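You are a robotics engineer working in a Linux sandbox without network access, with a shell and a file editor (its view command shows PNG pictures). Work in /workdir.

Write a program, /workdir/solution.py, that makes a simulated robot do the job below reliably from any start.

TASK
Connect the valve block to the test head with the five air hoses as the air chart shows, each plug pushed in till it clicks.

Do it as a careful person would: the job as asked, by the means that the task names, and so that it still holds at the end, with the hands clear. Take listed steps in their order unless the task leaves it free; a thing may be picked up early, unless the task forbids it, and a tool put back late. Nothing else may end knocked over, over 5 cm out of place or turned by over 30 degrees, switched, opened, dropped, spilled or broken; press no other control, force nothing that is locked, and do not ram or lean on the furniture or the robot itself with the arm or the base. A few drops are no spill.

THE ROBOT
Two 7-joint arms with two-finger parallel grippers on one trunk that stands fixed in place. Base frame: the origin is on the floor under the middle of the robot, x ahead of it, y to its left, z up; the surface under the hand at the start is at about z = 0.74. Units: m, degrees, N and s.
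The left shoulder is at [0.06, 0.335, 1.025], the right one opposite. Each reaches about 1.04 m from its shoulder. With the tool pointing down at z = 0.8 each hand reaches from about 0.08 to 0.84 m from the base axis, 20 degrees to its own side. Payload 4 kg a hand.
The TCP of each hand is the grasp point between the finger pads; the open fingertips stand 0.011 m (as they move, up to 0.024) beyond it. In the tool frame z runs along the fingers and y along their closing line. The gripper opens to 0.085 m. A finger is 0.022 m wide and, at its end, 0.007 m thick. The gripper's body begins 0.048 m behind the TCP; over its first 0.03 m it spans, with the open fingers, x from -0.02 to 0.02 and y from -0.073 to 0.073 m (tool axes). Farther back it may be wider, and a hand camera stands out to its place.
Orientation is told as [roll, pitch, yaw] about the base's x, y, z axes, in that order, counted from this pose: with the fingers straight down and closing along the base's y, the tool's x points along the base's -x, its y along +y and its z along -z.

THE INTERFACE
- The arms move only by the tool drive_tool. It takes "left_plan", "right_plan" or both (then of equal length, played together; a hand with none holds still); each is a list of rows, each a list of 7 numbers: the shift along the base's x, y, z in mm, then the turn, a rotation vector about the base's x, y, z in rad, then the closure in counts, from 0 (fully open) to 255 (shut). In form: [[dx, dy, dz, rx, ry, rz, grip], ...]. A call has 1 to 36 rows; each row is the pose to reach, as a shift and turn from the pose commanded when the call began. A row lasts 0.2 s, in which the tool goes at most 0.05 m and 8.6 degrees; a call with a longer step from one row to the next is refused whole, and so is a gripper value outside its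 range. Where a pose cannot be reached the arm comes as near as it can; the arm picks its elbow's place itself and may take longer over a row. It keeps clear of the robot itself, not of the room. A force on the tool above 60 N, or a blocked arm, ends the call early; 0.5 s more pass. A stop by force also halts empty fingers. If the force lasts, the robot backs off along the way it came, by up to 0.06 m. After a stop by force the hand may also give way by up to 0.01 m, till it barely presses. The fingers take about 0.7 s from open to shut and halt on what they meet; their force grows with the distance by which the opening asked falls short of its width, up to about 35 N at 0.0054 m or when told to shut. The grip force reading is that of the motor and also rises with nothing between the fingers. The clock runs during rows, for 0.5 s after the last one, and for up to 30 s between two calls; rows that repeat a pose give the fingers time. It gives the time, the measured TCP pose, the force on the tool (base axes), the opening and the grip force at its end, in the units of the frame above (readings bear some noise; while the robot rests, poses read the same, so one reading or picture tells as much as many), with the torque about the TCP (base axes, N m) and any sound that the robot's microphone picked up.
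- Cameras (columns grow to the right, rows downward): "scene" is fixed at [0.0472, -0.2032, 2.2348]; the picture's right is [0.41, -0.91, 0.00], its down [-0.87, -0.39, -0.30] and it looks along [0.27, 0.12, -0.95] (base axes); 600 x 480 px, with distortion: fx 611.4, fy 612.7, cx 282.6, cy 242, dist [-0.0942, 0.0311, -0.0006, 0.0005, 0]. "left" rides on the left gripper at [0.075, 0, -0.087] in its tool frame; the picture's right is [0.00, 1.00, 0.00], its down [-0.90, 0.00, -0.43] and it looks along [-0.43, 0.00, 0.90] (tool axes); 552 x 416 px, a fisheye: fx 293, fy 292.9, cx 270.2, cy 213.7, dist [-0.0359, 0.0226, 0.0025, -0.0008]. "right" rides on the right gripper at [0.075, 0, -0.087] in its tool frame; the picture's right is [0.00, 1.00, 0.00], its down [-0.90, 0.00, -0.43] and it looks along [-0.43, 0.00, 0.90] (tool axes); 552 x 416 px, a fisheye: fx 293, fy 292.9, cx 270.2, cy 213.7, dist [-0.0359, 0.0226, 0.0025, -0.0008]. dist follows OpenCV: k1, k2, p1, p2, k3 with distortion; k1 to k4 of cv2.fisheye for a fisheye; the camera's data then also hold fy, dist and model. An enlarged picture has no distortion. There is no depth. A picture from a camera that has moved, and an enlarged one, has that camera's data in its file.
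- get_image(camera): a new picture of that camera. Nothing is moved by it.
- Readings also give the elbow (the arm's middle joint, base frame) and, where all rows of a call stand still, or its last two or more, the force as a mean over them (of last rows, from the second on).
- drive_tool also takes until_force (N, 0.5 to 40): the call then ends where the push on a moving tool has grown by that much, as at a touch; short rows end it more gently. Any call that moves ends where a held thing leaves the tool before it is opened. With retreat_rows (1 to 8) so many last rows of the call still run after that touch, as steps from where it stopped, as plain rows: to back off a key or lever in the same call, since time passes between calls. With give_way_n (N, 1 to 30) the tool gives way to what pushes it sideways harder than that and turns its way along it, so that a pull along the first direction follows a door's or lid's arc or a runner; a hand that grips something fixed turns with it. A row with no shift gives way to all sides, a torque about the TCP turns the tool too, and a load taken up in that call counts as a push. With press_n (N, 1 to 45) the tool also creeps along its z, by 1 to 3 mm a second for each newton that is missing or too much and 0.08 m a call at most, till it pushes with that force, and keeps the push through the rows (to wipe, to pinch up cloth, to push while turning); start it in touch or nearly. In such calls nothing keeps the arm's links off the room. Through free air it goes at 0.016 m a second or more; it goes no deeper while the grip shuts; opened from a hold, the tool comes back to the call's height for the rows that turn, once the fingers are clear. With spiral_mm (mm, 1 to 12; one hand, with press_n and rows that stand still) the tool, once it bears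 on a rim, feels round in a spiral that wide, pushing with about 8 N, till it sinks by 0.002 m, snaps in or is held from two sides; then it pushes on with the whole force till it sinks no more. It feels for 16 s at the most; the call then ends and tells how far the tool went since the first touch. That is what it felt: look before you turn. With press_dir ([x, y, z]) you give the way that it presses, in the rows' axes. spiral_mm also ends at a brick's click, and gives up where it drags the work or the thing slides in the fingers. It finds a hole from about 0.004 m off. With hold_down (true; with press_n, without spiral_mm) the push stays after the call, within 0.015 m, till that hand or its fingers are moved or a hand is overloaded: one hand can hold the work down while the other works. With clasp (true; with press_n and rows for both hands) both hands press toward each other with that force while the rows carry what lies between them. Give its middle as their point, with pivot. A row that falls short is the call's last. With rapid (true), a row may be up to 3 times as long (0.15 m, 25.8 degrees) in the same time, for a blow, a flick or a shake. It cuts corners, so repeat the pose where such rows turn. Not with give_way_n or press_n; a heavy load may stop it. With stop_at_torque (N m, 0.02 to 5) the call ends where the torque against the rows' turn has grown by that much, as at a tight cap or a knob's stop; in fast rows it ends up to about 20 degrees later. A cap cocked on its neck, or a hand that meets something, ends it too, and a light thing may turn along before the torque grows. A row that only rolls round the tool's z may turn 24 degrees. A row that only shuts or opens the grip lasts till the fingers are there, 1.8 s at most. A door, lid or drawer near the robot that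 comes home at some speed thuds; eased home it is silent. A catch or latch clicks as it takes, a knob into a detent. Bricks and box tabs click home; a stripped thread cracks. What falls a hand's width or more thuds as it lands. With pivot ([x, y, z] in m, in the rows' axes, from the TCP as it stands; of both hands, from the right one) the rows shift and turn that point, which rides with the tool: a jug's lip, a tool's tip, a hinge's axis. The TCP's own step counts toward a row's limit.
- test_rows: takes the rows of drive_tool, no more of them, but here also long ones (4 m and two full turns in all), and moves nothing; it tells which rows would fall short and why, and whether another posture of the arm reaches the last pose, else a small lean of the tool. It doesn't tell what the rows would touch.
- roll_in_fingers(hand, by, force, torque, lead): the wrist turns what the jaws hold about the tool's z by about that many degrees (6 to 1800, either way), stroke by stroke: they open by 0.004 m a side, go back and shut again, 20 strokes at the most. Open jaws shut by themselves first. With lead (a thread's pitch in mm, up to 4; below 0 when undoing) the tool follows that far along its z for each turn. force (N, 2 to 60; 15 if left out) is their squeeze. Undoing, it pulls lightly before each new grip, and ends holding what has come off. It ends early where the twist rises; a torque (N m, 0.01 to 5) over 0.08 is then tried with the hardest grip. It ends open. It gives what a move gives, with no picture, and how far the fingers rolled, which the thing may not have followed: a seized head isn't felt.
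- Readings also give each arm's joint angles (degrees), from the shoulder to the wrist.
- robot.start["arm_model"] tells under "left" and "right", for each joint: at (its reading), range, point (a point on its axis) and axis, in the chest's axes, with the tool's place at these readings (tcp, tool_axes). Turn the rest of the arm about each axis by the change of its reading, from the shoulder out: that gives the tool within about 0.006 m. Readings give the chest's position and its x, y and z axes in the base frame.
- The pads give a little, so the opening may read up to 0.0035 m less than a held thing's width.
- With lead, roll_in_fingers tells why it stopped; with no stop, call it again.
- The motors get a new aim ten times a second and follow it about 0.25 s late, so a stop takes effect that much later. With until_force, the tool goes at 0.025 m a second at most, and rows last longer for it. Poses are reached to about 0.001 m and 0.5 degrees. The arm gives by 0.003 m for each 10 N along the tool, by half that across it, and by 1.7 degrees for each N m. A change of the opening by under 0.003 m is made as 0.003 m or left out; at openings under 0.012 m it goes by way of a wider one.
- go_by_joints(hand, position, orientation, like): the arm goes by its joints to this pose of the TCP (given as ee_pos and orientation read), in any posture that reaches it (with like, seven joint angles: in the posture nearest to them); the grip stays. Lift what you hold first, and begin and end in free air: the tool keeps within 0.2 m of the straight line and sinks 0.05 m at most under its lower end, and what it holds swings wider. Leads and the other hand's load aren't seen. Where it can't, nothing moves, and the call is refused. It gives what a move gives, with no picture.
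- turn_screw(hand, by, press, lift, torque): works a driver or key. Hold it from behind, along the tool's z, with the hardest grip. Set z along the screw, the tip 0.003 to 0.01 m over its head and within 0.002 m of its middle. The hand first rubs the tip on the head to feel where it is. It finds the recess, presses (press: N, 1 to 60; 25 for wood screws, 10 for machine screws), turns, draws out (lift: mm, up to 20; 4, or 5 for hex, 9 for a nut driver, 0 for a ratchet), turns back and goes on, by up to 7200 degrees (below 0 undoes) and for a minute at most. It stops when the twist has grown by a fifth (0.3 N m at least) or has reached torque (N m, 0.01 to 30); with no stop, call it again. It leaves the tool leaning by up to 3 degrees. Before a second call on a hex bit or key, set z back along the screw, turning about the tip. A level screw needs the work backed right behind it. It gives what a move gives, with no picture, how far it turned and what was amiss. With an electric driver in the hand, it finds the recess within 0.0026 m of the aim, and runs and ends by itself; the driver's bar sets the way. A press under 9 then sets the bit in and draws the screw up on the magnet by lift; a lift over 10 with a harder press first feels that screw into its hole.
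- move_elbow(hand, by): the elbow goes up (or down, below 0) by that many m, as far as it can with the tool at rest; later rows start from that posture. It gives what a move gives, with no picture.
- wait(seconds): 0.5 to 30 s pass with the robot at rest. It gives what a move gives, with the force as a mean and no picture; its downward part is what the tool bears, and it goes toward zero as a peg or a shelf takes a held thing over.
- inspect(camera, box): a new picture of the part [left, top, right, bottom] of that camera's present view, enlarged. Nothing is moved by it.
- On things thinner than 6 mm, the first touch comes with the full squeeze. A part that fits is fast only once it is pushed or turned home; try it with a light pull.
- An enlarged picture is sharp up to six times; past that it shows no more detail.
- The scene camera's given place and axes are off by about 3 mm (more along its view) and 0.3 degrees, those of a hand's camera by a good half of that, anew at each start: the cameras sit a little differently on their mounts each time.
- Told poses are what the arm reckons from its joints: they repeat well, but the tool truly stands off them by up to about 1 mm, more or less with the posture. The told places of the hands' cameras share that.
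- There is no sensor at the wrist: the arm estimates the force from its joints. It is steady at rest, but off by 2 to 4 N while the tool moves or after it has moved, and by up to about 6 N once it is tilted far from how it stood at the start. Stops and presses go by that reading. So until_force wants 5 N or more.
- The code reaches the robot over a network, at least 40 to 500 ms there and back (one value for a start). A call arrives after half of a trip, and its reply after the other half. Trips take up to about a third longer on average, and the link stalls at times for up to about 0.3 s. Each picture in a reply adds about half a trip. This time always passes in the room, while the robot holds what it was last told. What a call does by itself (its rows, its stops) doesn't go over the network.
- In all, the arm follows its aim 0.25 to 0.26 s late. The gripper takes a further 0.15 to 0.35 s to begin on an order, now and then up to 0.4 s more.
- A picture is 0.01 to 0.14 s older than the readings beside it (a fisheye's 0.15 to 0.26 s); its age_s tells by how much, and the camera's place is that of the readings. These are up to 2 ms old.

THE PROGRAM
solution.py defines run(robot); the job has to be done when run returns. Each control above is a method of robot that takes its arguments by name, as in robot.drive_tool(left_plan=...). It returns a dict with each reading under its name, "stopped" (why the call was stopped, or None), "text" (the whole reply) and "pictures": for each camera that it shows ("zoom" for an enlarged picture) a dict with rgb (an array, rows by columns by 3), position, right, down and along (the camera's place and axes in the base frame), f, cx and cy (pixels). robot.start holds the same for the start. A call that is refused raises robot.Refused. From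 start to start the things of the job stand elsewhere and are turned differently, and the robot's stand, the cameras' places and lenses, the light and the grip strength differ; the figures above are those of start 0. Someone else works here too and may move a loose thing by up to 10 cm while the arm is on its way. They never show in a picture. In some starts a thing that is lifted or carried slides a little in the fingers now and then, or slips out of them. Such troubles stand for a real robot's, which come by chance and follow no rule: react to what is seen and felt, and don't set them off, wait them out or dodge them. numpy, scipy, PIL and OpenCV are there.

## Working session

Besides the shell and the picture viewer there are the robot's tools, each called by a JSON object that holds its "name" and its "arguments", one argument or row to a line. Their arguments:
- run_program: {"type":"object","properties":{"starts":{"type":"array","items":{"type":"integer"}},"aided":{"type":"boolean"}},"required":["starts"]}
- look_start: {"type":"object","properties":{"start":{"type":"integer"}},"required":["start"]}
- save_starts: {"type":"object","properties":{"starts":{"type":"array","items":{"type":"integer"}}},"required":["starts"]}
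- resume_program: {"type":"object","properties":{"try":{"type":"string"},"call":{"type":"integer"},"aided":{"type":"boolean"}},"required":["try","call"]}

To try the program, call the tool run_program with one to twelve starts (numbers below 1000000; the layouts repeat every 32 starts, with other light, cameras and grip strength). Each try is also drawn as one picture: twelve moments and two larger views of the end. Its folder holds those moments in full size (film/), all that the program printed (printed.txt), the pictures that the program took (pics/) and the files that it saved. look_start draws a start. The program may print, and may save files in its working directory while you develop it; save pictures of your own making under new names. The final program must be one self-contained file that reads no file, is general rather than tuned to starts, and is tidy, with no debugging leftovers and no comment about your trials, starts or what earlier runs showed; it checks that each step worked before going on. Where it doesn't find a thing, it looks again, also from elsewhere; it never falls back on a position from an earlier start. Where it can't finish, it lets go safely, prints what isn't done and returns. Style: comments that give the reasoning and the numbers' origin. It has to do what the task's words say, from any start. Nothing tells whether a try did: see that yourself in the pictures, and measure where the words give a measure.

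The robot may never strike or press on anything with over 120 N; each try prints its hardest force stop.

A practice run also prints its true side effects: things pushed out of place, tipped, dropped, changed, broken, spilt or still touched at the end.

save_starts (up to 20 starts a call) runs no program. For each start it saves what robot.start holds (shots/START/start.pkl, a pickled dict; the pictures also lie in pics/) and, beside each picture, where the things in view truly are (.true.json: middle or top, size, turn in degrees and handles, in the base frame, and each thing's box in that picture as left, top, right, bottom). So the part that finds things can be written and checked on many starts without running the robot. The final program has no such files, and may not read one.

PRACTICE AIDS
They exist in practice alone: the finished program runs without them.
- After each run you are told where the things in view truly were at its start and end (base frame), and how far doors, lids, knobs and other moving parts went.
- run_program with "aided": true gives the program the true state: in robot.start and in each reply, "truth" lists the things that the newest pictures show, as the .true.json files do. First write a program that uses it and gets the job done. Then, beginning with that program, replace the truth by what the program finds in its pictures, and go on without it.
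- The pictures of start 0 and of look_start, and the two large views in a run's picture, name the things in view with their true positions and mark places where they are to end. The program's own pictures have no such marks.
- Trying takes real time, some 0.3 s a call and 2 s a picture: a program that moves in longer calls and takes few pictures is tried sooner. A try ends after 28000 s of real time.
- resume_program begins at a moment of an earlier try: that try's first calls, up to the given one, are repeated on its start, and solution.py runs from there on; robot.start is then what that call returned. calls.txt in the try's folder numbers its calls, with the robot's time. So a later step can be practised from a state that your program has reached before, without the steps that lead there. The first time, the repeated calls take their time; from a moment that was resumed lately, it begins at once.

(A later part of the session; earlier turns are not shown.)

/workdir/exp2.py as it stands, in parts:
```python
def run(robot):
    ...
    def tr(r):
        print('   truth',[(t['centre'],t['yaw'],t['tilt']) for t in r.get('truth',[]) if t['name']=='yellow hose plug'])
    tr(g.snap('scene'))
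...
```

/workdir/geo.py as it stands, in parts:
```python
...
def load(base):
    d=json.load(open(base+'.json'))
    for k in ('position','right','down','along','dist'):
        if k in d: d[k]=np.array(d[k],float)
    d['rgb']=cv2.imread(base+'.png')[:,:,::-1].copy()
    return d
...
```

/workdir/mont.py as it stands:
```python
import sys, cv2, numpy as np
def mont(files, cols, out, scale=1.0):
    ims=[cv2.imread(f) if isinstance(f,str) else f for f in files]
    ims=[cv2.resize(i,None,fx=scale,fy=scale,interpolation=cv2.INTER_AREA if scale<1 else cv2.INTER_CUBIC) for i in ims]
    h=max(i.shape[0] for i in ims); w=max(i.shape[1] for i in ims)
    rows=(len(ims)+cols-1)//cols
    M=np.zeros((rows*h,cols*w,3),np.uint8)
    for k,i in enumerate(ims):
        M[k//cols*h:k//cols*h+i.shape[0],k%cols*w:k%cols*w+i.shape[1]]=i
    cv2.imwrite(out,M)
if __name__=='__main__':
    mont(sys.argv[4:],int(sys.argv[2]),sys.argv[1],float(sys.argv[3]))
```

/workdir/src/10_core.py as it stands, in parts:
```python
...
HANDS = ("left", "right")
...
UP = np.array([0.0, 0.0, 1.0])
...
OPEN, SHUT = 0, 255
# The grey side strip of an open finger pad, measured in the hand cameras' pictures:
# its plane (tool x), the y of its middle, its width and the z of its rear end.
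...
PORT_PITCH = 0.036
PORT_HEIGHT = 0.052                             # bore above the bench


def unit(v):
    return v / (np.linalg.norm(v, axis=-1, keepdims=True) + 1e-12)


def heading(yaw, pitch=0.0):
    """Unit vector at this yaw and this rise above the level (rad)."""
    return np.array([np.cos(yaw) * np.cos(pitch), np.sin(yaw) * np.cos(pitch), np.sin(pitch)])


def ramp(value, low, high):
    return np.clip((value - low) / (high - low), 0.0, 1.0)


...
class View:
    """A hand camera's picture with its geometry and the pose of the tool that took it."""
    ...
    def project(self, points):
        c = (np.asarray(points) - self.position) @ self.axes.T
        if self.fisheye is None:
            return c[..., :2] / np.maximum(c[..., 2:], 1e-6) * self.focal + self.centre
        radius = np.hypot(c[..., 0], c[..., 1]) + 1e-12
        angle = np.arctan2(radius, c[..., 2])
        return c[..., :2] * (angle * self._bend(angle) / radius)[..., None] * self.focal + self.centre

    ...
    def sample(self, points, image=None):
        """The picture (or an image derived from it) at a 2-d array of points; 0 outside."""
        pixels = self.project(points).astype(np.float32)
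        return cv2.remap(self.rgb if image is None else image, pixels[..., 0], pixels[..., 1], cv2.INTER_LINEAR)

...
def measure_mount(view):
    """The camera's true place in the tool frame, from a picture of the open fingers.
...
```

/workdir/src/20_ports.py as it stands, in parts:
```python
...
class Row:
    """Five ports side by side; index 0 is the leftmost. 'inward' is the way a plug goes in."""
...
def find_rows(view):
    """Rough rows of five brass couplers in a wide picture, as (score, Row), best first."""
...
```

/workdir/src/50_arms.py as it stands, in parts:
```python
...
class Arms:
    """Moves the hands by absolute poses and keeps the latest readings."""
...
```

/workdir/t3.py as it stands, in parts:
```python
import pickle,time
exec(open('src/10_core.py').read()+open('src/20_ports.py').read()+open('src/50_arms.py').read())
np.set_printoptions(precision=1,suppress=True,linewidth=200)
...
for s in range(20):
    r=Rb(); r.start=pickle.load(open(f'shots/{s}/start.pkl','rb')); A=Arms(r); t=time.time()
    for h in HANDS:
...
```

View /workdir/view/a.png

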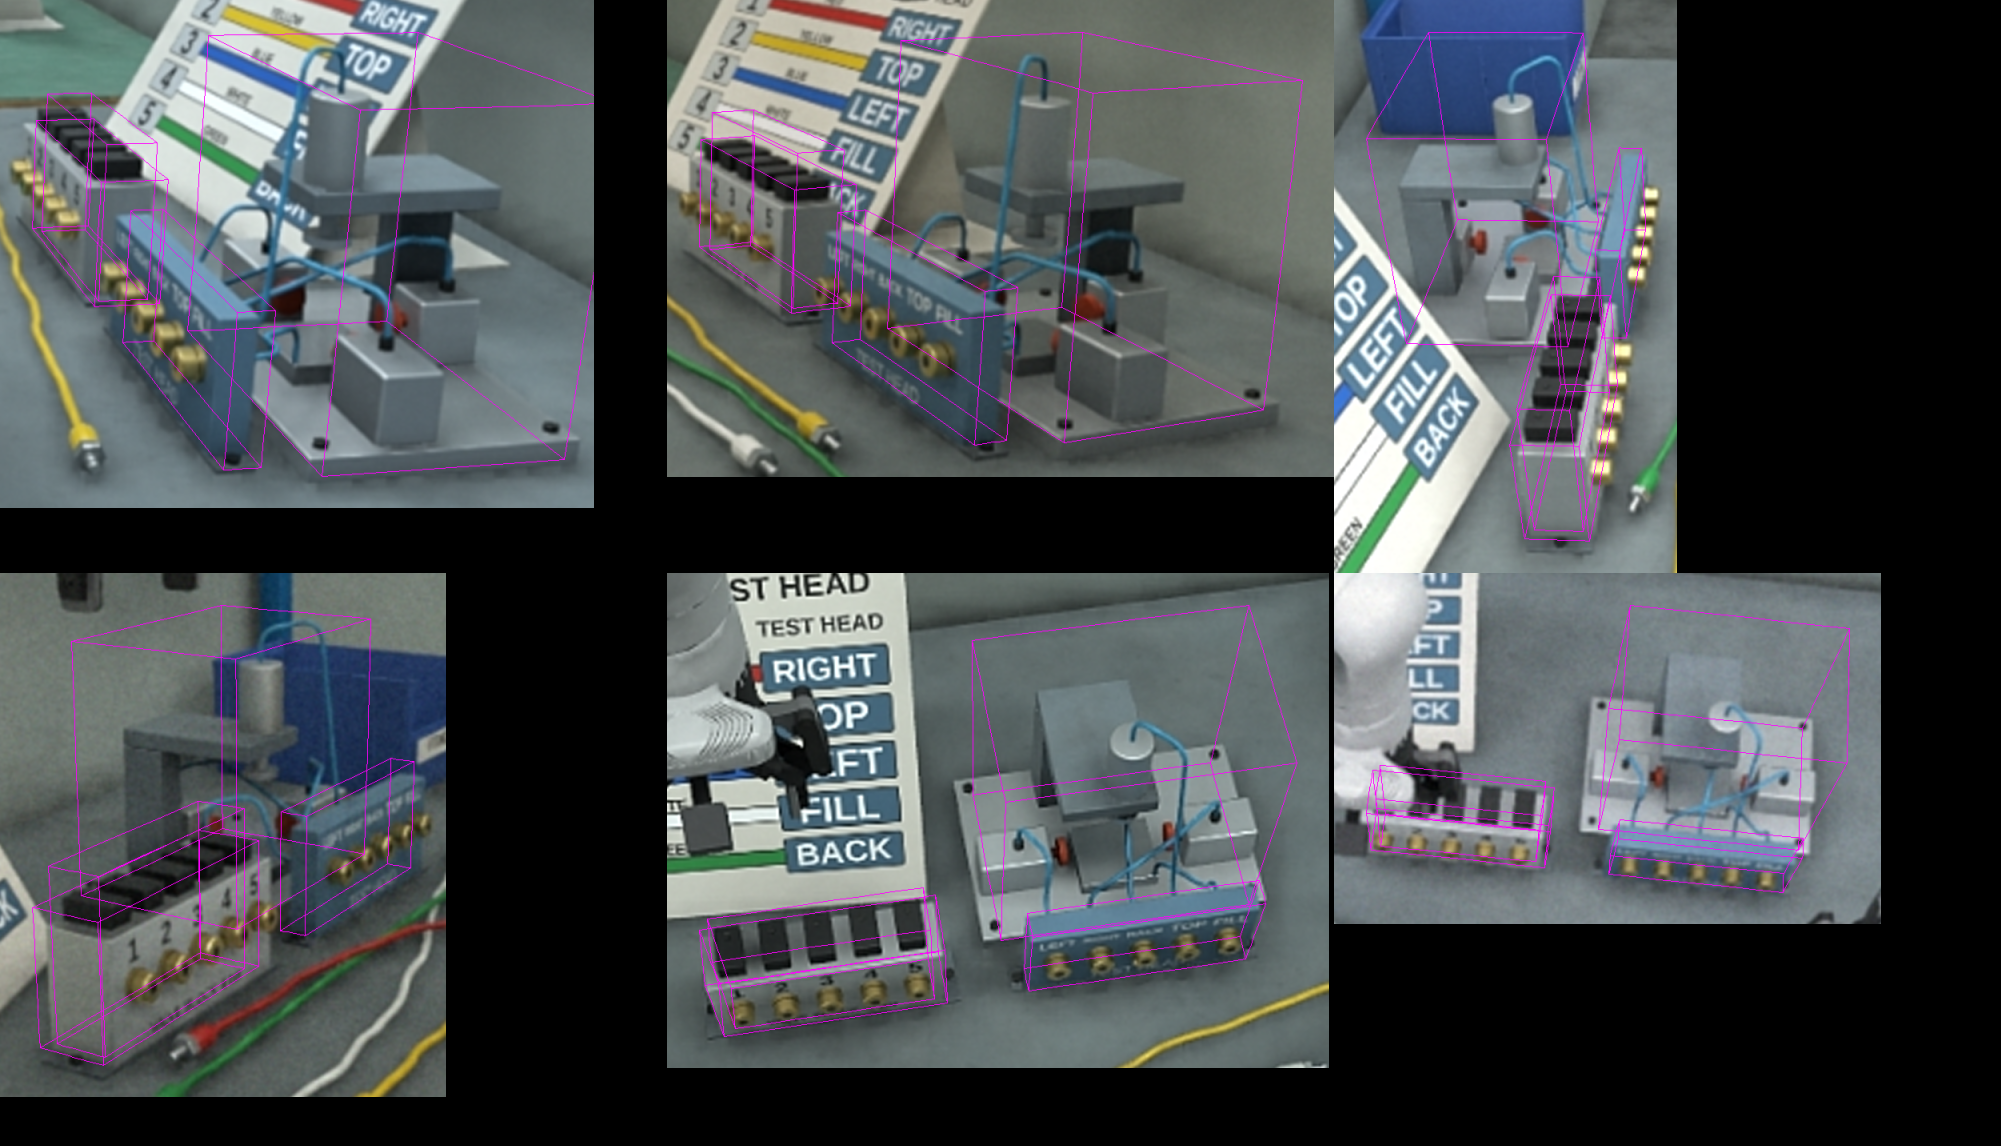

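```bash
cd /workdir; cat >> src/10_core.py <<'E'
E
python3 - <<'E'
s=open('/workdir/src/10_core.py').read()
s=s.replace('''PORT_HEIGHT = 0.052                             # bore above the bench
''','''PORT_HEIGHT = 0.052                             # bore above the bench
COUPLER_LENGTH, COUPLER_RADIUS = 0.018, 0.011
# Along a plug from its tip: steel nipple, steel hex, coloured sleeve, its taper.
NIPPLE_END, HEX_END, SLEEVE_END, PLUG_END = 0.012, 0.019, 0.039, 0.046
NIPPLE_RADIUS, HEX_RADIUS, SLEEVE_RADIUS, TAPER_RADIUS, HOSE_RADIUS = 0.0032, 0.0088, 0.008, 0.0048, 0.003
HOSE_LENGTH = 0.527                             # between the plugs
# The pads (22 mm wide) grip the sleeve alone: on the hex's corners a plug swivels and jams.
GRIP_AT = 0.0325
# Hue of each hose (degrees) once the bench's own colour is divided out; white has none.
HUES = {"red": 0.0, "yellow": 44.0, "green": 123.0, "blue": 219.0}
COLOURS = (*HUES, "white")
# Boxes round each fixture: inward from, inward to, half width, height (from the middle port).
FIXTURES = {"left": [(COUPLER_LENGTH, 0.074, 0.098, 0.108)],
            "right": [(COUPLER_LENGTH, 0.042, 0.098, 0.095), (0.055, 0.235, 0.118, 0.1), (0.06, 0.235, 0.06, 0.225)]}
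''')
open('/workdir/src/10_core.py','w').write(s)
E
cat > src/30_map.py <<'E'


# ======================================================================== the hoses on the bench

def colour_maps(rgb, bench):
    """For each hose colour, how surely (0 to 1) each pixel has it, given the bench's colour."""
    rgb = rgb / bench
    a = rgb[..., 0] - 0.5 * (rgb[..., 1] + rgb[..., 2])
    b = 0.866 * (rgb[..., 1] - rgb[..., 2])
    hue = np.degrees(np.arctan2(b, a))
    chroma = np.hypot(a, b) / (rgb.max(-1) + 0.12)      # hoses 0.6 to 0.8, the bench below 0.1
    maps = {name: ramp(chroma, 0.2, 0.45) * ramp(abs((hue - own + 180) % 360 - 180), 30, 16)
            for name, own in HUES.items()}
    maps["white"] = ramp(rgb.min(-1), 1.06, 1.3) * ramp(chroma, 0.3, 0.2)
    return {name: m.astype(np.float32) for name, m in maps.items()}


def bench_colour(rgb, usable, window):
    """The bare bench's colour at each pixel: medians over a window wider than hoses and plugs."""
    typical = np.median(rgb[usable], 0)
    level = np.where(usable, (rgb / typical).mean(-1), 1.0)
    shrink = max(1, window // 15)
    small = np.clip(128 * level[::shrink, ::shrink], 0, 255).astype(np.uint8)
    smooth = cv2.GaussianBlur(cv2.medianBlur(small, 15).astype(np.float32), (0, 0), 2) / 128
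    # Shadows must not make the lit bench beside them look white.
    return np.clip(cv2.resize(smooth, level.shape[::-1]), 0.9, 1.25)[..., None] * typical


class Plug:
    """A plug's place: the point on its axis where it is gripped, and where its tip points."""

    def __init__(self, point, yaw, pitch=0.0, score=1.0):
        self.point, self.yaw, self.pitch, self.score = np.array(point, float), float(yaw), float(pitch), score
        self.axis = heading(yaw, pitch)

    def at(self, from_tip):
        return self.point + np.multiply.outer(GRIP_AT - np.asarray(from_tip), self.axis)


class Hose:
    """What the map shows of one hose: its loose plugs (leftmost first) and its curve."""

    def __init__(self, plugs, curve, covered):
        self.plugs, self.curve, self.covered = plugs, curve, covered


class BenchMap:
    """The bench from above, put together from the hand cameras' wide pictures."""

    STEP = 0.0015

    def __init__(self, views, rows, bench_z):
        self.z = bench_z + 0.006                        # between a hose's top and a plug's axis
        middle = np.mean([row.middle for row in rows.values()], 0)
        self.origin = middle[:2] - [0.39, 0.64]
        cells = np.indices((int(0.55 / self.STEP), int(1.28 / self.STEP))).transpose(1, 2, 0)
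        self.points = self.place(cells)
        self.maps = {name: np.zeros(cells.shape[:2], np.float32) for name in COLOURS}
        self.bare = np.zeros(cells.shape[:2], bool)
        nearest = np.full(cells.shape[:2], np.inf)
        for view in views:
            usable = self.clear_sight(view, rows, bench_z)
            rgb = view.sample(self.points)
            front = usable & (abs(self.points[..., 0] - middle[0] + 0.15) < 0.14)
            bench = bench_colour(rgb, front if front.sum() > 1000 else usable, int(0.07 / self.STEP))
            maps = colour_maps(rgb, bench)
            # Wide patches that aren't bench (chart, bin, the next bench) are no hoses.
            odd = (sum(maps.values()) > 0.4) | ((rgb / bench).mean(-1) < 0.55)
            disc = cv2.getStructuringElement(cv2.MORPH_ELLIPSE, (27, 27))
            wide = cv2.morphologyEx(ndimage.binary_closing(odd, iterations=1).astype(np.uint8), cv2.MORPH_OPEN, disc)
            wide = (cv2.dilate(wide, disc) > 0) & (self.points[..., 0] > middle[0])
            distance = np.linalg.norm(self.points - view.position, axis=-1)
            better = usable & (distance < nearest)
            nearest[better] = distance[better]
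            self.bare[better] = ~(odd | wide)[better]
            for name in COLOURS:
                self.maps[name][better] = (maps[name] * ~wide)[better]
        self.seen = np.isfinite(nearest)

    def place(self, cells):
        flat = self.origin + np.asarray(cells) * self.STEP
        return np.concatenate([flat, np.full_like(flat[..., :1], self.z)], -1)

    def cell(self, points):
        cells = np.rint((np.asarray(points)[..., :2] - self.origin) / self.STEP).astype(int)
        return tuple(np.moveaxis(np.clip(cells, 0, np.array(self.bare.shape) - 1), -1, 0))

    def clear_sight(self, view, rows, bench_z):
        """The cells that this picture shows, not hidden by the open fingers or a fixture."""
        height, width = view.rgb.shape[:2]
        v, u = np.indices((height, width))
        free = (np.hypot(u - view.centre[0], v - view.centre[1]) < 280) & (v > 1) & (u > 1) & (u < width - 2)
        free &= (v < 240) | ((abs(u - view.centre[0]) < 75) & (v < 340))
        free = free.astype(np.uint8)
        for hand, row in rows.items():
            couplers = (0.0, COUPLER_LENGTH, 2 * PORT_PITCH + COUPLER_RADIUS, PORT_HEIGHT + COUPLER_RADIUS)
            for near, far, half, top in FIXTURES[hand] + [couplers]:
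                foot = PORT_HEIGHT - COUPLER_RADIUS if near == 0 else 0
                corners = [row.middle + a * row.inward + b * row.leftward + (bench_z + c - row.middle[2]) * UP
                           for a in (near - 0.002, far) for b in np.linspace(-half, half, 7) for c in (foot, top)]
                cv2.fillConvexPoly(free, cv2.convexHull(np.rint(view.project(corners)).astype(np.int32)), 0)
        return view.sample(self.points, free.astype(np.float32)) > 0.99

    def plug_candidates(self, colour):
        """Places where this colour has a sleeve's shape: a wide end on a thin line."""
        own = self.maps[colour]
        others = np.max([m for name, m in self.maps.items() if name not in (colour, "white")], 0)
        reach = int(0.04 / self.STEP)
        dx, dy = (np.indices((2 * reach + 1,) * 2) - reach) * self.STEP
        best, best_yaw = np.full(own.shape, -1.0, np.float32), np.zeros(own.shape)
        for yaw in np.radians(np.arange(0, 360, 10)):
            s = GRIP_AT - (dx * np.cos(yaw) + dy * np.sin(yaw))
            across = dy * np.cos(yaw) - dx * np.sin(yaw)

            def mean(image, start, end, inner, outer, side=0):
                r = across * side if side else abs(across)
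                part = ((s >= start) & (s <= end) & (r >= inner) & (r <= outer)).astype(np.float32)
                return cv2.filter2D(image, -1, part / part.sum())

            flanks = np.minimum(*[mean(own, HEX_END + 0.001, SLEEVE_END, 0.003, 0.007, side) for side in (-1, 1)])
            score = (flanks - 0.6 * mean(own, HEX_END, PLUG_END, 0.011, 0.015)
                     - 0.6 * mean(own, PLUG_END + 0.001, PLUG_END + 0.016, 0.0055, 0.009)
                     + 0.4 * mean(np.maximum(own, 0.5 * others), PLUG_END, PLUG_END + 0.022, 0, 0.002) - 0.4)
            # Ahead of the sleeve the colour ends; but steel may shine white.
            ahead = (0.0, HEX_END - 0.002, 0.004, 0.007) if colour == "white" else (0.006, HEX_END - 0.002, 0, 0.007)
            score -= 0.5 * mean(own, *ahead)
            best_yaw[score > best] = yaw
            best = np.maximum(best, score)
        peaks = np.argwhere((best == ndimage.maximum_filter(best, 17)) & (best > 0.12))
        plugs = [Plug(self.place(c) + 0.002 * UP, best_yaw[tuple(c)], score=best[tuple(c)]) for c in peaks]
        return sorted(plugs, key=lambda p: -p.score)[:5]
E
cat > t5.py <<'E'
import pickle,time,json,sys
exec(''.join(open('src/'+f).read() for f in ('10_core.py','20_ports.py','30_map.py','50_arms.py')))
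from mont import mont
np.set_printoptions(precision=1,suppress=True,linewidth=200)
class Rb: pass
PAL={'red':(0,0,255),'yellow':(0,220,255),'green':(0,200,0),'blue':(255,120,0),'white':(255,255,255)}
def render(M):
    im=np.zeros(M.bare.shape+(3,),np.float32); im[M.seen]=30; im[M.bare]=70
    for c in COLOURS: im=im*(1-M.maps[c][...,None])+M.maps[c][...,None]*np.array(PAL[c])
    return im.astype(np.uint8)
ims=[]
for s in range(20):
    r=Rb(); r.start=pickle.load(open(f'shots/{s}/start.pkl','rb')); A=Arms(r); t=time.time()
    V=[]
    for h in HANDS:
        v=View(r.start['pictures'][h],A.offset[h]); m=measure_mount(v); V.append(View(r.start['pictures'][h],A.offset[h],m))
    F=[row.middle for v in V for sc,row in find_rows(v) if sc>0.2]; l=max(F,key=lambda m:m[1]); l=np.array([round((l[0]-.03)/.05)*.05+.03,round((l[1]-.03)/.05)*.05+.03,.792])
    rows={'left':Row(l,0),'right':Row(l-[0,.26,0],0)}
    M=BenchMap(V,rows,0.74); im=render(M)
    T={}
    for c in ('scene','left','right'):
        for q in json.load(open(f'shots/{s}/pics/000_{c}.true.json'))['things']: T[(q['name'],tuple(q['centre']))]=q
    line=''
    for c in COLOURS:
        tr=[np.array(q['centre']) for q in T.values() if q['name']==c+' hose plug']
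        line+=' | '+c[0]
        for p in M.plug_candidates(c):
            e=min(np.linalg.norm((p.at(0.023)-q)[:2]) for q in tr)*1000
            line+=' %.2f(%s)'%(p.score,'%d'%e if e<12 else 'X')
            a,b=M.cell(p.at(0.046)),M.cell(p.at(-0.01)); cv2.line(im,(int(a[1]),int(a[0])),(int(b[1]),int(b[0])),(255,0,255),1)
    print(s,line,'%.1fs'%(time.time()-t))
    im=im[::-1,::-1].copy(); cv2.putText(im,str(s),(5,350),0,0.8,(255,255,0),2); ims.append(im)
mont(ims[:18],3,'view/a.png',0.75)
E
python3 t5.py
```

```text
0  | r 1.00(0) 0.98(1) | y 1.00(1) 0.93(0) 0.12(X) | g 0.79(2) 0.74(1) | b 0.92(3) 0.92(3) 0.18(X) 0.14(X) | w 0.95(1) 0.91(2) 0.79(X) 0.20(X) 0.18(X) 15.9s
1  | r 1.00(1) 1.00(1) | y 0.95(1) 0.94(0) 0.26(X) 0.13(X) | g 0.77(0) 0.63(0) | b 0.97(2) 0.93(2) | w 0.92(1) 0.80(1) 0.31(X) 0.25(X) 0.23(X) 16.0s
2  | r 1.00(1) 1.00(0) 1.00(1) 0.24(X) 0.22(X) | y 0.99(2) 0.95(2) 0.18(X) 0.16(X) 0.16(X) | g 0.86(3) 0.81(3) | b 1.00(1) 1.00(3) 1.00(2) | w 0.96(1) 0.39(X) 0.29(X) 0.19(X) 0.17(X) 15.5s
3  | r 1.00(1) 0.97(1) 0.18(X) 0.13(X) | y 1.00(2) 0.96(4) | g 0.84(0) 0.71(2) | b 0.96(4) 0.95(1) | w 0.96(0) 0.86(5) 0.61(X) 0.61(X) 0.61(X) 15.7s
4  | r 1.00(2) 1.00(3) 1.00(1) | y 0.94(3) 0.75(7) 0.14(X) 0.13(X) | g 0.77(2) 0.66(2) | b 1.00(1) 0.98(1) | w 0.82(3) 0.80(0) 0.21(X) 0.19(X) 15.5s
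5  | r 1.00(3) 0.99(2) 0.19(X) | y 0.98(0) 0.98(0) 0.21(X) 0.13(X) | g 0.78(2) 0.67(2) | b 0.93(1) 0.91(3) | w 0.87(3) 0.87(2) 0.16(X) 0.15(X) 0.13(X) 15.9s
6  | r 0.98(1) 0.98(1) 0.18(X) 0.17(X) 0.15(X) | y 0.99(1) 0.98(0) 0.29(X) 0.21(X) 0.20(X) | g 0.78(4) 0.70(1) | b 0.98(1) 0.91(1) | w 0.86(2) 0.83(3) 0.61(X) 0.60(X) 0.19(X) 15.9s
7  | r 1.00(1) 1.00(3) | y 0.96(3) 0.85(4) 0.30(X) 0.22(X) 0.21(X) | g 0.80(1) 0.79(2) | b 1.00(3) 1.00(2) | w 0.92(1) 0.91(2) 0.21(X) 0.21(X) 0.19(X) 15.5s
8  | r 1.00(2) 1.00(1) 1.00(2) 0.15(X) | y 0.98(2) 0.88(2) | g 0.84(3) 0.83(1) | b 0.96(4) 0.92(0) 0.13(X) | w 0.96(0) 0.91(4) 15.6s
9  | r 0.99(2) 0.92(2) | y 1.00(3) 0.97(2) | g 0.78(4) 0.72(0) | b 0.88(3) 0.88(1) | w 0.92(1) 0.90(2) 0.45(X) 0.33(X) 0.16(X) 15.9s
10  | r 0.99(3) 0.95(1) | y 0.98(2) 0.96(0) 0.15(X) | g 0.74(1) 0.73(3) | b 1.00(1) 0.99(2) | w 0.93(1) 0.89(3) 0.33(X) 0.33(X) 0.22(X) 16.4s
11  | r 1.00(2) 0.97(2) | y 0.95(1) 0.93(0) 0.19(X) 0.16(X) 0.15(X) | g 0.80(5) 0.71(0) | b 0.99(4) 0.98(0) 0.13(X) | w 0.92(1) 0.87(2) 0.49(X) 0.42(X) 0.38(X) 16.2s
12  | r 1.00(4) 1.00(3) 0.14(X) 0.13(X) | y 0.99(2) 0.99(5) 0.15(X) | g 0.77(3) 0.67(3) | b 0.93(4) | w 0.99(3) 0.95(2) 0.57(X) 0.44(X) 0.32(X) 16.1s
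13  | r 1.00(1) 1.00(0) 1.00(1) 1.00(1) 0.16(X) | y 1.00(3) 0.94(1) | g 0.83(0) 0.73(0) | b 0.99(2) 0.18(X) | w 0.91(2) 0.82(4) 0.21(X) 0.21(X) 0.21(X) 15.4s
14  | r 1.00(2) 1.00(2) 0.12(X) | y 0.82(5) 0.76(4) | g 0.71(4) 0.67(1) | b 0.94(0) 0.89(1) | w 0.91(2) 0.90(0) 0.51(X) 0.41(X) 0.32(X) 15.7s
15  | r 1.00(2) 0.99(2) 0.13(X) | y 1.00(1) 0.99(0) | g 0.81(0) 0.79(0) | b 0.94(1) 0.31(X) 0.14(X) | w 0.87(0) 0.80(1) 0.26(X) 0.16(X) 0.15(X) 15.6s
16  | r 0.96(3) 0.95(2) 0.22(X) 0.17(X) | y 0.99(1) 0.92(0) | g 0.73(3) 0.60(5) | b 0.96(3) 0.92(3) | w 0.89(2) 0.88(3) 0.52(X) 0.45(X) 0.17(X) 16.1s
17  | r 0.98(1) 0.97(1) | y 1.00(2) 1.00(1) 0.18(X) 0.17(X) | g 0.69(2) 0.69(2) | b 0.95(2) 0.16(X) | w 0.97(1) 0.90(2) 0.48(X) 0.24(X) 0.22(X) 15.4s
18  | r 0.96(2) 0.84(5) 0.16(X) | y 0.99(1) 0.94(3) | g 0.74(0) 0.69(2) | b 0.96(3) | w 0.91(0) 0.82(2) 0.49(X) 0.36(X) 0.30(X) 15.4s
19  | r 1.00(4) 1.00(1) 0.17(X) 0.15(X) 0.14(X) | y 0.99(4) 0.98(1) 0.22(X) 0.20(X) | g 0.86(2) 0.76(2) | b 0.98(4) 0.98(0) | w 0.95(0) 0.87(2) 0.43(X) 0.31(X) 0.20(X) 15.5s
```

View /workdir/view/a.png

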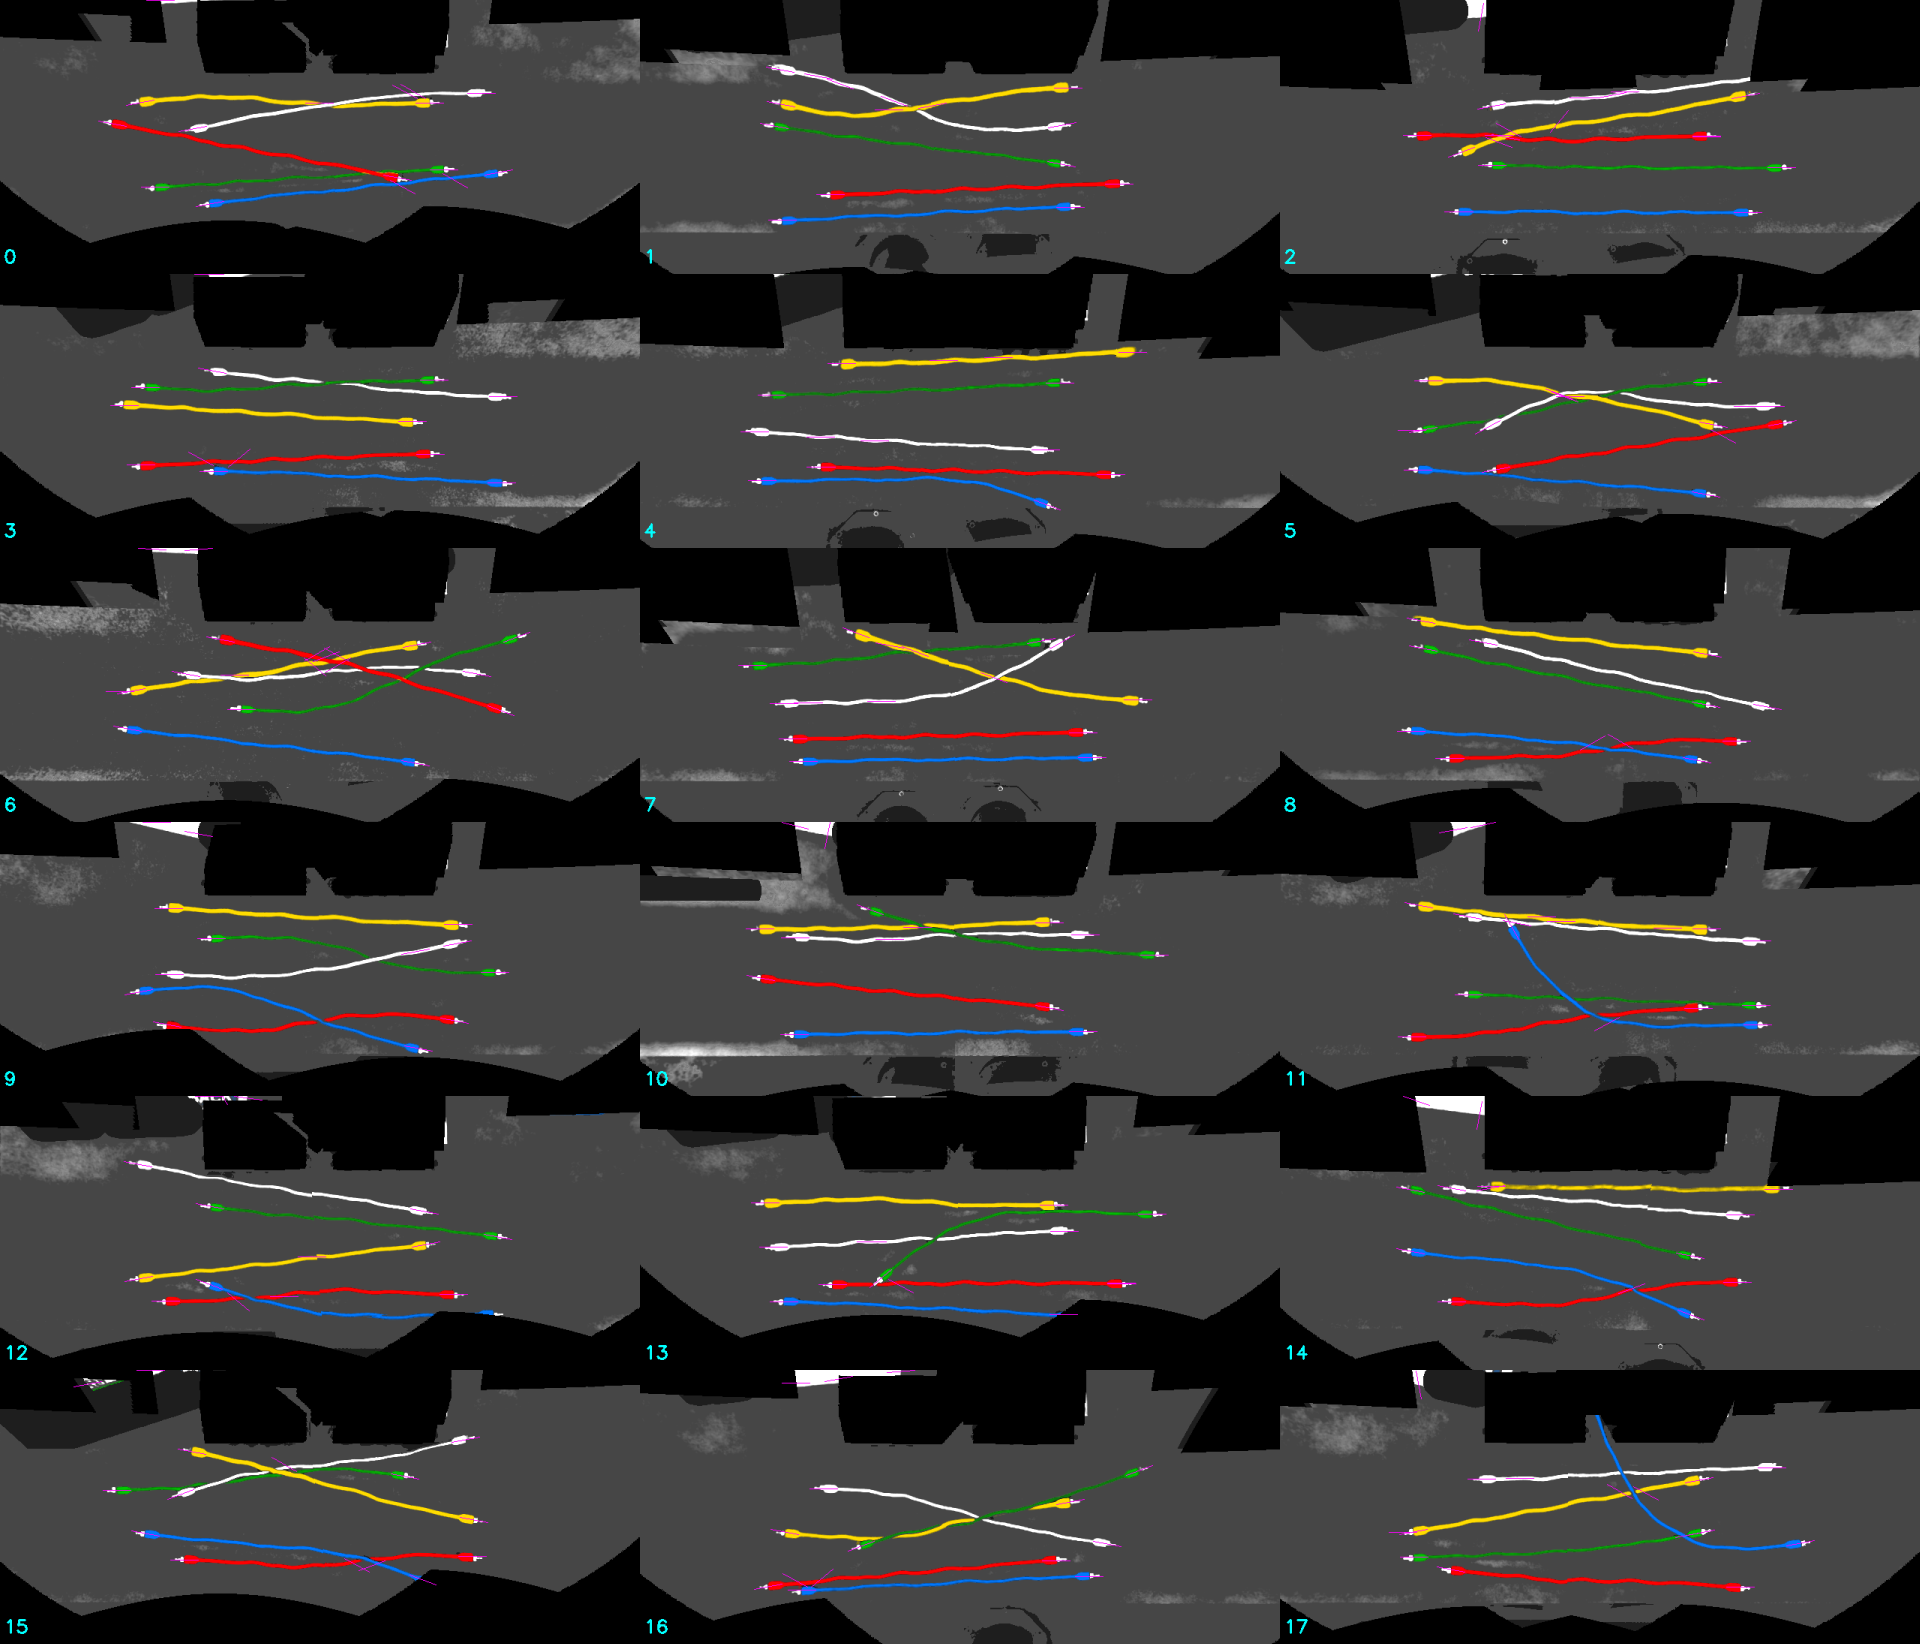

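```bash
cd /workdir; ls -la . src runs; cat src/10_core.py
```

```text
.:
total 76
drwxr-xr-x  8 agent agent 4096 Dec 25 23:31 .
drwxr-xr-x 22 root  root  4096 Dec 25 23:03 ..
-rw-r--r--  1 agent agent 2169 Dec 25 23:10 base_exp.py
-rw-r--r--  1 agent agent 1694 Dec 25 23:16 exp1.py
-rw-r--r--  1 agent agent 1286 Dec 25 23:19 exp2.py
-rw-r--r--  1 agent agent 1705 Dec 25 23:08 geo.py
-rw-r--r--  1 agent agent  622 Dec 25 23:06 mont.py
drwxr-xr-x  2 agent agent 4096 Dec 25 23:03 pics
drwxr-xr-x  8 agent agent 4096 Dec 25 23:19 runs
drwxr-xr-x 22 agent agent 4096 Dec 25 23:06 shots
-rw-r--r--  1 agent agent 3455 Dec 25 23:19 solution.py
drwxr-xr-x  2 agent agent 4096 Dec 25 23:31 src
drwxr-xr-x  3 agent agent 4096 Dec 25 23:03 start0
-rw-r--r--  1 agent agent  571 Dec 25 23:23 t1.py
-rw-r--r--  1 agent agent 1647 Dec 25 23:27 t2.py
-rw-r--r--  1 agent agent  542 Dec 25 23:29 t3.py
-rw-r--r--  1 agent agent 1065 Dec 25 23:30 t4.py
-rw-r--r--  1 agent agent 1868 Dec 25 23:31 t5.py
drwxr-xr-x  2 agent agent 4096 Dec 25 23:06 view

runs:
total 32
drwxr-xr-x 8 agent agent 4096 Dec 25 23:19 .
drwxr-xr-x 8 agent agent 4096 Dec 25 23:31 ..
drwxr-xr-x 4 agent agent 4096 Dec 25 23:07 003_start0
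drwxr-xr-x 4 agent agent 4096 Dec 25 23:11 004_start0
drwxr-xr-x 4 agent agent 4096 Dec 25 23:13 005_start0
drwxr-xr-x 4 agent agent 4096 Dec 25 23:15 006_start0
drwxr-xr-x 4 agent agent 4096 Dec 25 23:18 007_start0
drwxr-xr-x 4 agent agent 4096 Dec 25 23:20 008_start0

src:
total 36
drwxr-xr-x 2 agent agent 4096 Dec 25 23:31 .
drwxr-xr-x 8 agent agent 4096 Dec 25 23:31 ..
-rw-r--r-- 1 agent agent 6614 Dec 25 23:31 10_core.py
-rw-r--r-- 1 agent agent 4002 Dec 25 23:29 20_ports.py
-rw-r--r-- 1 agent agent 7307 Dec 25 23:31 30_map.py
-rw-r--r-- 1 agent agent 4506 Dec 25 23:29 50_arms.py
import cv2
import numpy as np
from scipy import ndimage, optimize, sparse
from scipy.sparse import csgraph
from scipy.spatial.transform import Rotation

HANDS = ("left", "right")
SIDE = {"left": 1.0, "right": -1.0}
UP = np.array([0.0, 0.0, 1.0])

# ---- The robot (m), from its description unless said otherwise ----
BENCH_Z = 0.74                                  # first guess; the ports' height refines it
TOOL_DOWN = np.diag([-1.0, 1.0, -1.0])          # tool axes at orientation [0, 0, 0]
MOUNT = np.array([0.075, 0.0, -0.087])          # hand camera in the tool frame
FINGERTIP = 0.0237                              # beyond the TCP when nearly shut
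OPEN, SHUT = 0, 255
# The grey side strip of an open finger pad, measured in the hand cameras' pictures:
# its plane (tool x), the y of its middle, its width and the z of its rear end.
STRIP_X, STRIP_Y, STRIP_WIDTH, STRIP_REAR = 0.011, 0.04683, 0.0052, -0.026

# ---- The parts (m), measured in close pictures ----
PORT_PITCH = 0.036
PORT_HEIGHT = 0.052                             # bore above the bench
COUPLER_LENGTH, COUPLER_RADIUS = 0.018, 0.011
# Along a plug from its tip: steel nipple, steel hex, coloured sleeve, its taper.
NIPPLE_END, HEX_END, SLEEVE_END, PLUG_END = 0.012, 0.019, 0.039, 0.046
NIPPLE_RADIUS, HEX_RADIUS, SLEEVE_RADIUS, TAPER_RADIUS, HOSE_RADIUS = 0.0032, 0.0088, 0.008, 0.0048, 0.003
HOSE_LENGTH = 0.527                             # between the plugs
# The pads (22 mm wide) grip the sleeve alone: on the hex's corners a plug swivels and jams.
GRIP_AT = 0.0325
# Hue of each hose (degrees) once the bench's own colour is divided out; white has none.
HUES = {"red": 0.0, "yellow": 44.0, "green": 123.0, "blue": 219.0}
COLOURS = (*HUES, "white")
# Boxes round each fixture: inward from, inward to, half width, height (from the middle port).
FIXTURES = {"left": [(COUPLER_LENGTH, 0.074, 0.098, 0.108)],
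            "right": [(COUPLER_LENGTH, 0.042, 0.098, 0.095), (0.055, 0.235, 0.118, 0.1), (0.06, 0.235, 0.06, 0.225)]}


def unit(v):
    return v / (np.linalg.norm(v, axis=-1, keepdims=True) + 1e-12)


def heading(yaw, pitch=0.0):
    """Unit vector at this yaw and this rise above the level (rad)."""
    return np.array([np.cos(yaw) * np.cos(pitch), np.sin(yaw) * np.cos(pitch), np.sin(pitch)])


def ramp(value, low, high):
    return np.clip((value - low) / (high - low), 0.0, 1.0)


def peak_at(values, places):
    """Place of the highest value, refined by a parabola through its neighbours."""
    i = int(np.argmax(values[1:-1])) + 1
    a, b, c = values[i - 1:i + 2]
    return places[i] + np.clip(0.5 * (a - c) / (a - 2 * b + c - 1e-12), -1, 1) * (places[1] - places[0])


def counts(opening):
    """Gripper value for an opening: 85 mm over 255 counts, linear within 0.3 mm."""
    return int(round(255 * (1 - opening / 0.085)))


# ======================================================================== cameras

class View:
    """A hand camera's picture with its geometry and the pose of the tool that took it."""

    # Camera axes (right, down, along) in the tool frame: it leans by 25.48 degrees.
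    LEAN = np.radians(25.48)
    IN_TOOL = np.array([[0, 1, 0], [-np.cos(LEAN), 0, -np.sin(LEAN)], [-np.sin(LEAN), 0, np.cos(LEAN)]])

    def __init__(self, picture, offset=np.zeros(3), mount=MOUNT):
        self.rgb = np.asarray(picture["rgb"], np.float32)
        u, _, vt = np.linalg.svd(np.array([picture[k] for k in ("right", "down", "along")], float))
        self.axes = u @ vt
        self.tool_axes = self.axes.T @ self.IN_TOOL
        self.tcp = np.asarray(picture["position"], float) - self.tool_axes @ MOUNT - offset
        self.position = self.tcp + self.tool_axes @ mount
        self.focal = np.array([picture["f"], picture.get("fy", picture["f"])])
        self.centre = np.array([picture["cx"], picture["cy"]])
        self.fisheye = np.asarray(picture["dist"]) if picture.get("model") == "fisheye" else None

    def _bend(self, angle):
        return np.polyval(np.r_[self.fisheye[::-1], 1.0], angle * angle)

    def project(self, points):
        c = (np.asarray(points) - self.position) @ self.axes.T
        if self.fisheye is None:
            return c[..., :2] / np.maximum(c[..., 2:], 1e-6) * self.focal + self.centre
        radius = np.hypot(c[..., 0], c[..., 1]) + 1e-12
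        angle = np.arctan2(radius, c[..., 2])
        return c[..., :2] * (angle * self._bend(angle) / radius)[..., None] * self.focal + self.centre

    def rays(self, pixels):
        """Unit rays (base frame) through pixels of an enlarged picture."""
        flat = (np.asarray(pixels, float) - self.centre) / self.focal
        return unit(np.concatenate([flat, np.ones_like(flat[..., :1])], -1)) @ self.axes

    def sample(self, points, image=None):
        """The picture (or an image derived from it) at a 2-d array of points; 0 outside."""
        pixels = self.project(points).astype(np.float32)
        return cv2.remap(self.rgb if image is None else image, pixels[..., 0], pixels[..., 1], cv2.INTER_LINEAR)

    def from_tool(self, points):
        return np.asarray(points) @ self.tool_axes.T + self.tcp

    def to_tool(self, points):
        return (np.asarray(points) - self.tcp) @ self.tool_axes


def measure_mount(view):
    """The camera's true place in the tool frame, from a picture of the open fingers.

    The picture is laid on the plane of the pads' grey side strips. A camera that sits
    nearer to that plane than told shows them further apart; the other two errors shift them.
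    """
    ys, zs = np.arange(0.036, 0.058, 0.0001), np.arange(-0.036, -0.004, 0.0001)
    width = int(round(STRIP_WIDTH / 0.0001))
    middles, rears = [], []
    for side in (-1, 1):
        z, y = np.meshgrid(zs, side * ys, indexing="ij")
        grey = view.sample(view.from_tool(np.stack([np.full_like(y, STRIP_X), y, z], -1))).mean(2)
        slope = ndimage.gaussian_filter1d(grey[zs > -0.019].mean(0), 3, order=1)
        rise, fall = slope[:-width], -slope[width:]
        middle = peak_at(np.minimum(rise, fall) + 0.5 * (rise + fall), ys) + STRIP_WIDTH / 2
        along = ndimage.gaussian_filter1d(grey[:, abs(ys - middle) < 0.0017].mean(1), 4, order=1)
        middles.append(side * middle)
        rears.append(peak_at(along[zs < -0.018], zs))
    scale = (middles[1] - middles[0]) / (2 * STRIP_Y)
    mount = np.array([STRIP_X + (MOUNT[0] - STRIP_X) / scale, -np.mean(middles) / scale,
                      STRIP_REAR - (np.mean(rears) - MOUNT[2]) / scale])
    plausible = abs(rears[0] - rears[1]) < 0.002 and np.linalg.norm(mount - MOUNT) < 0.009
    return mount if plausible else None
```

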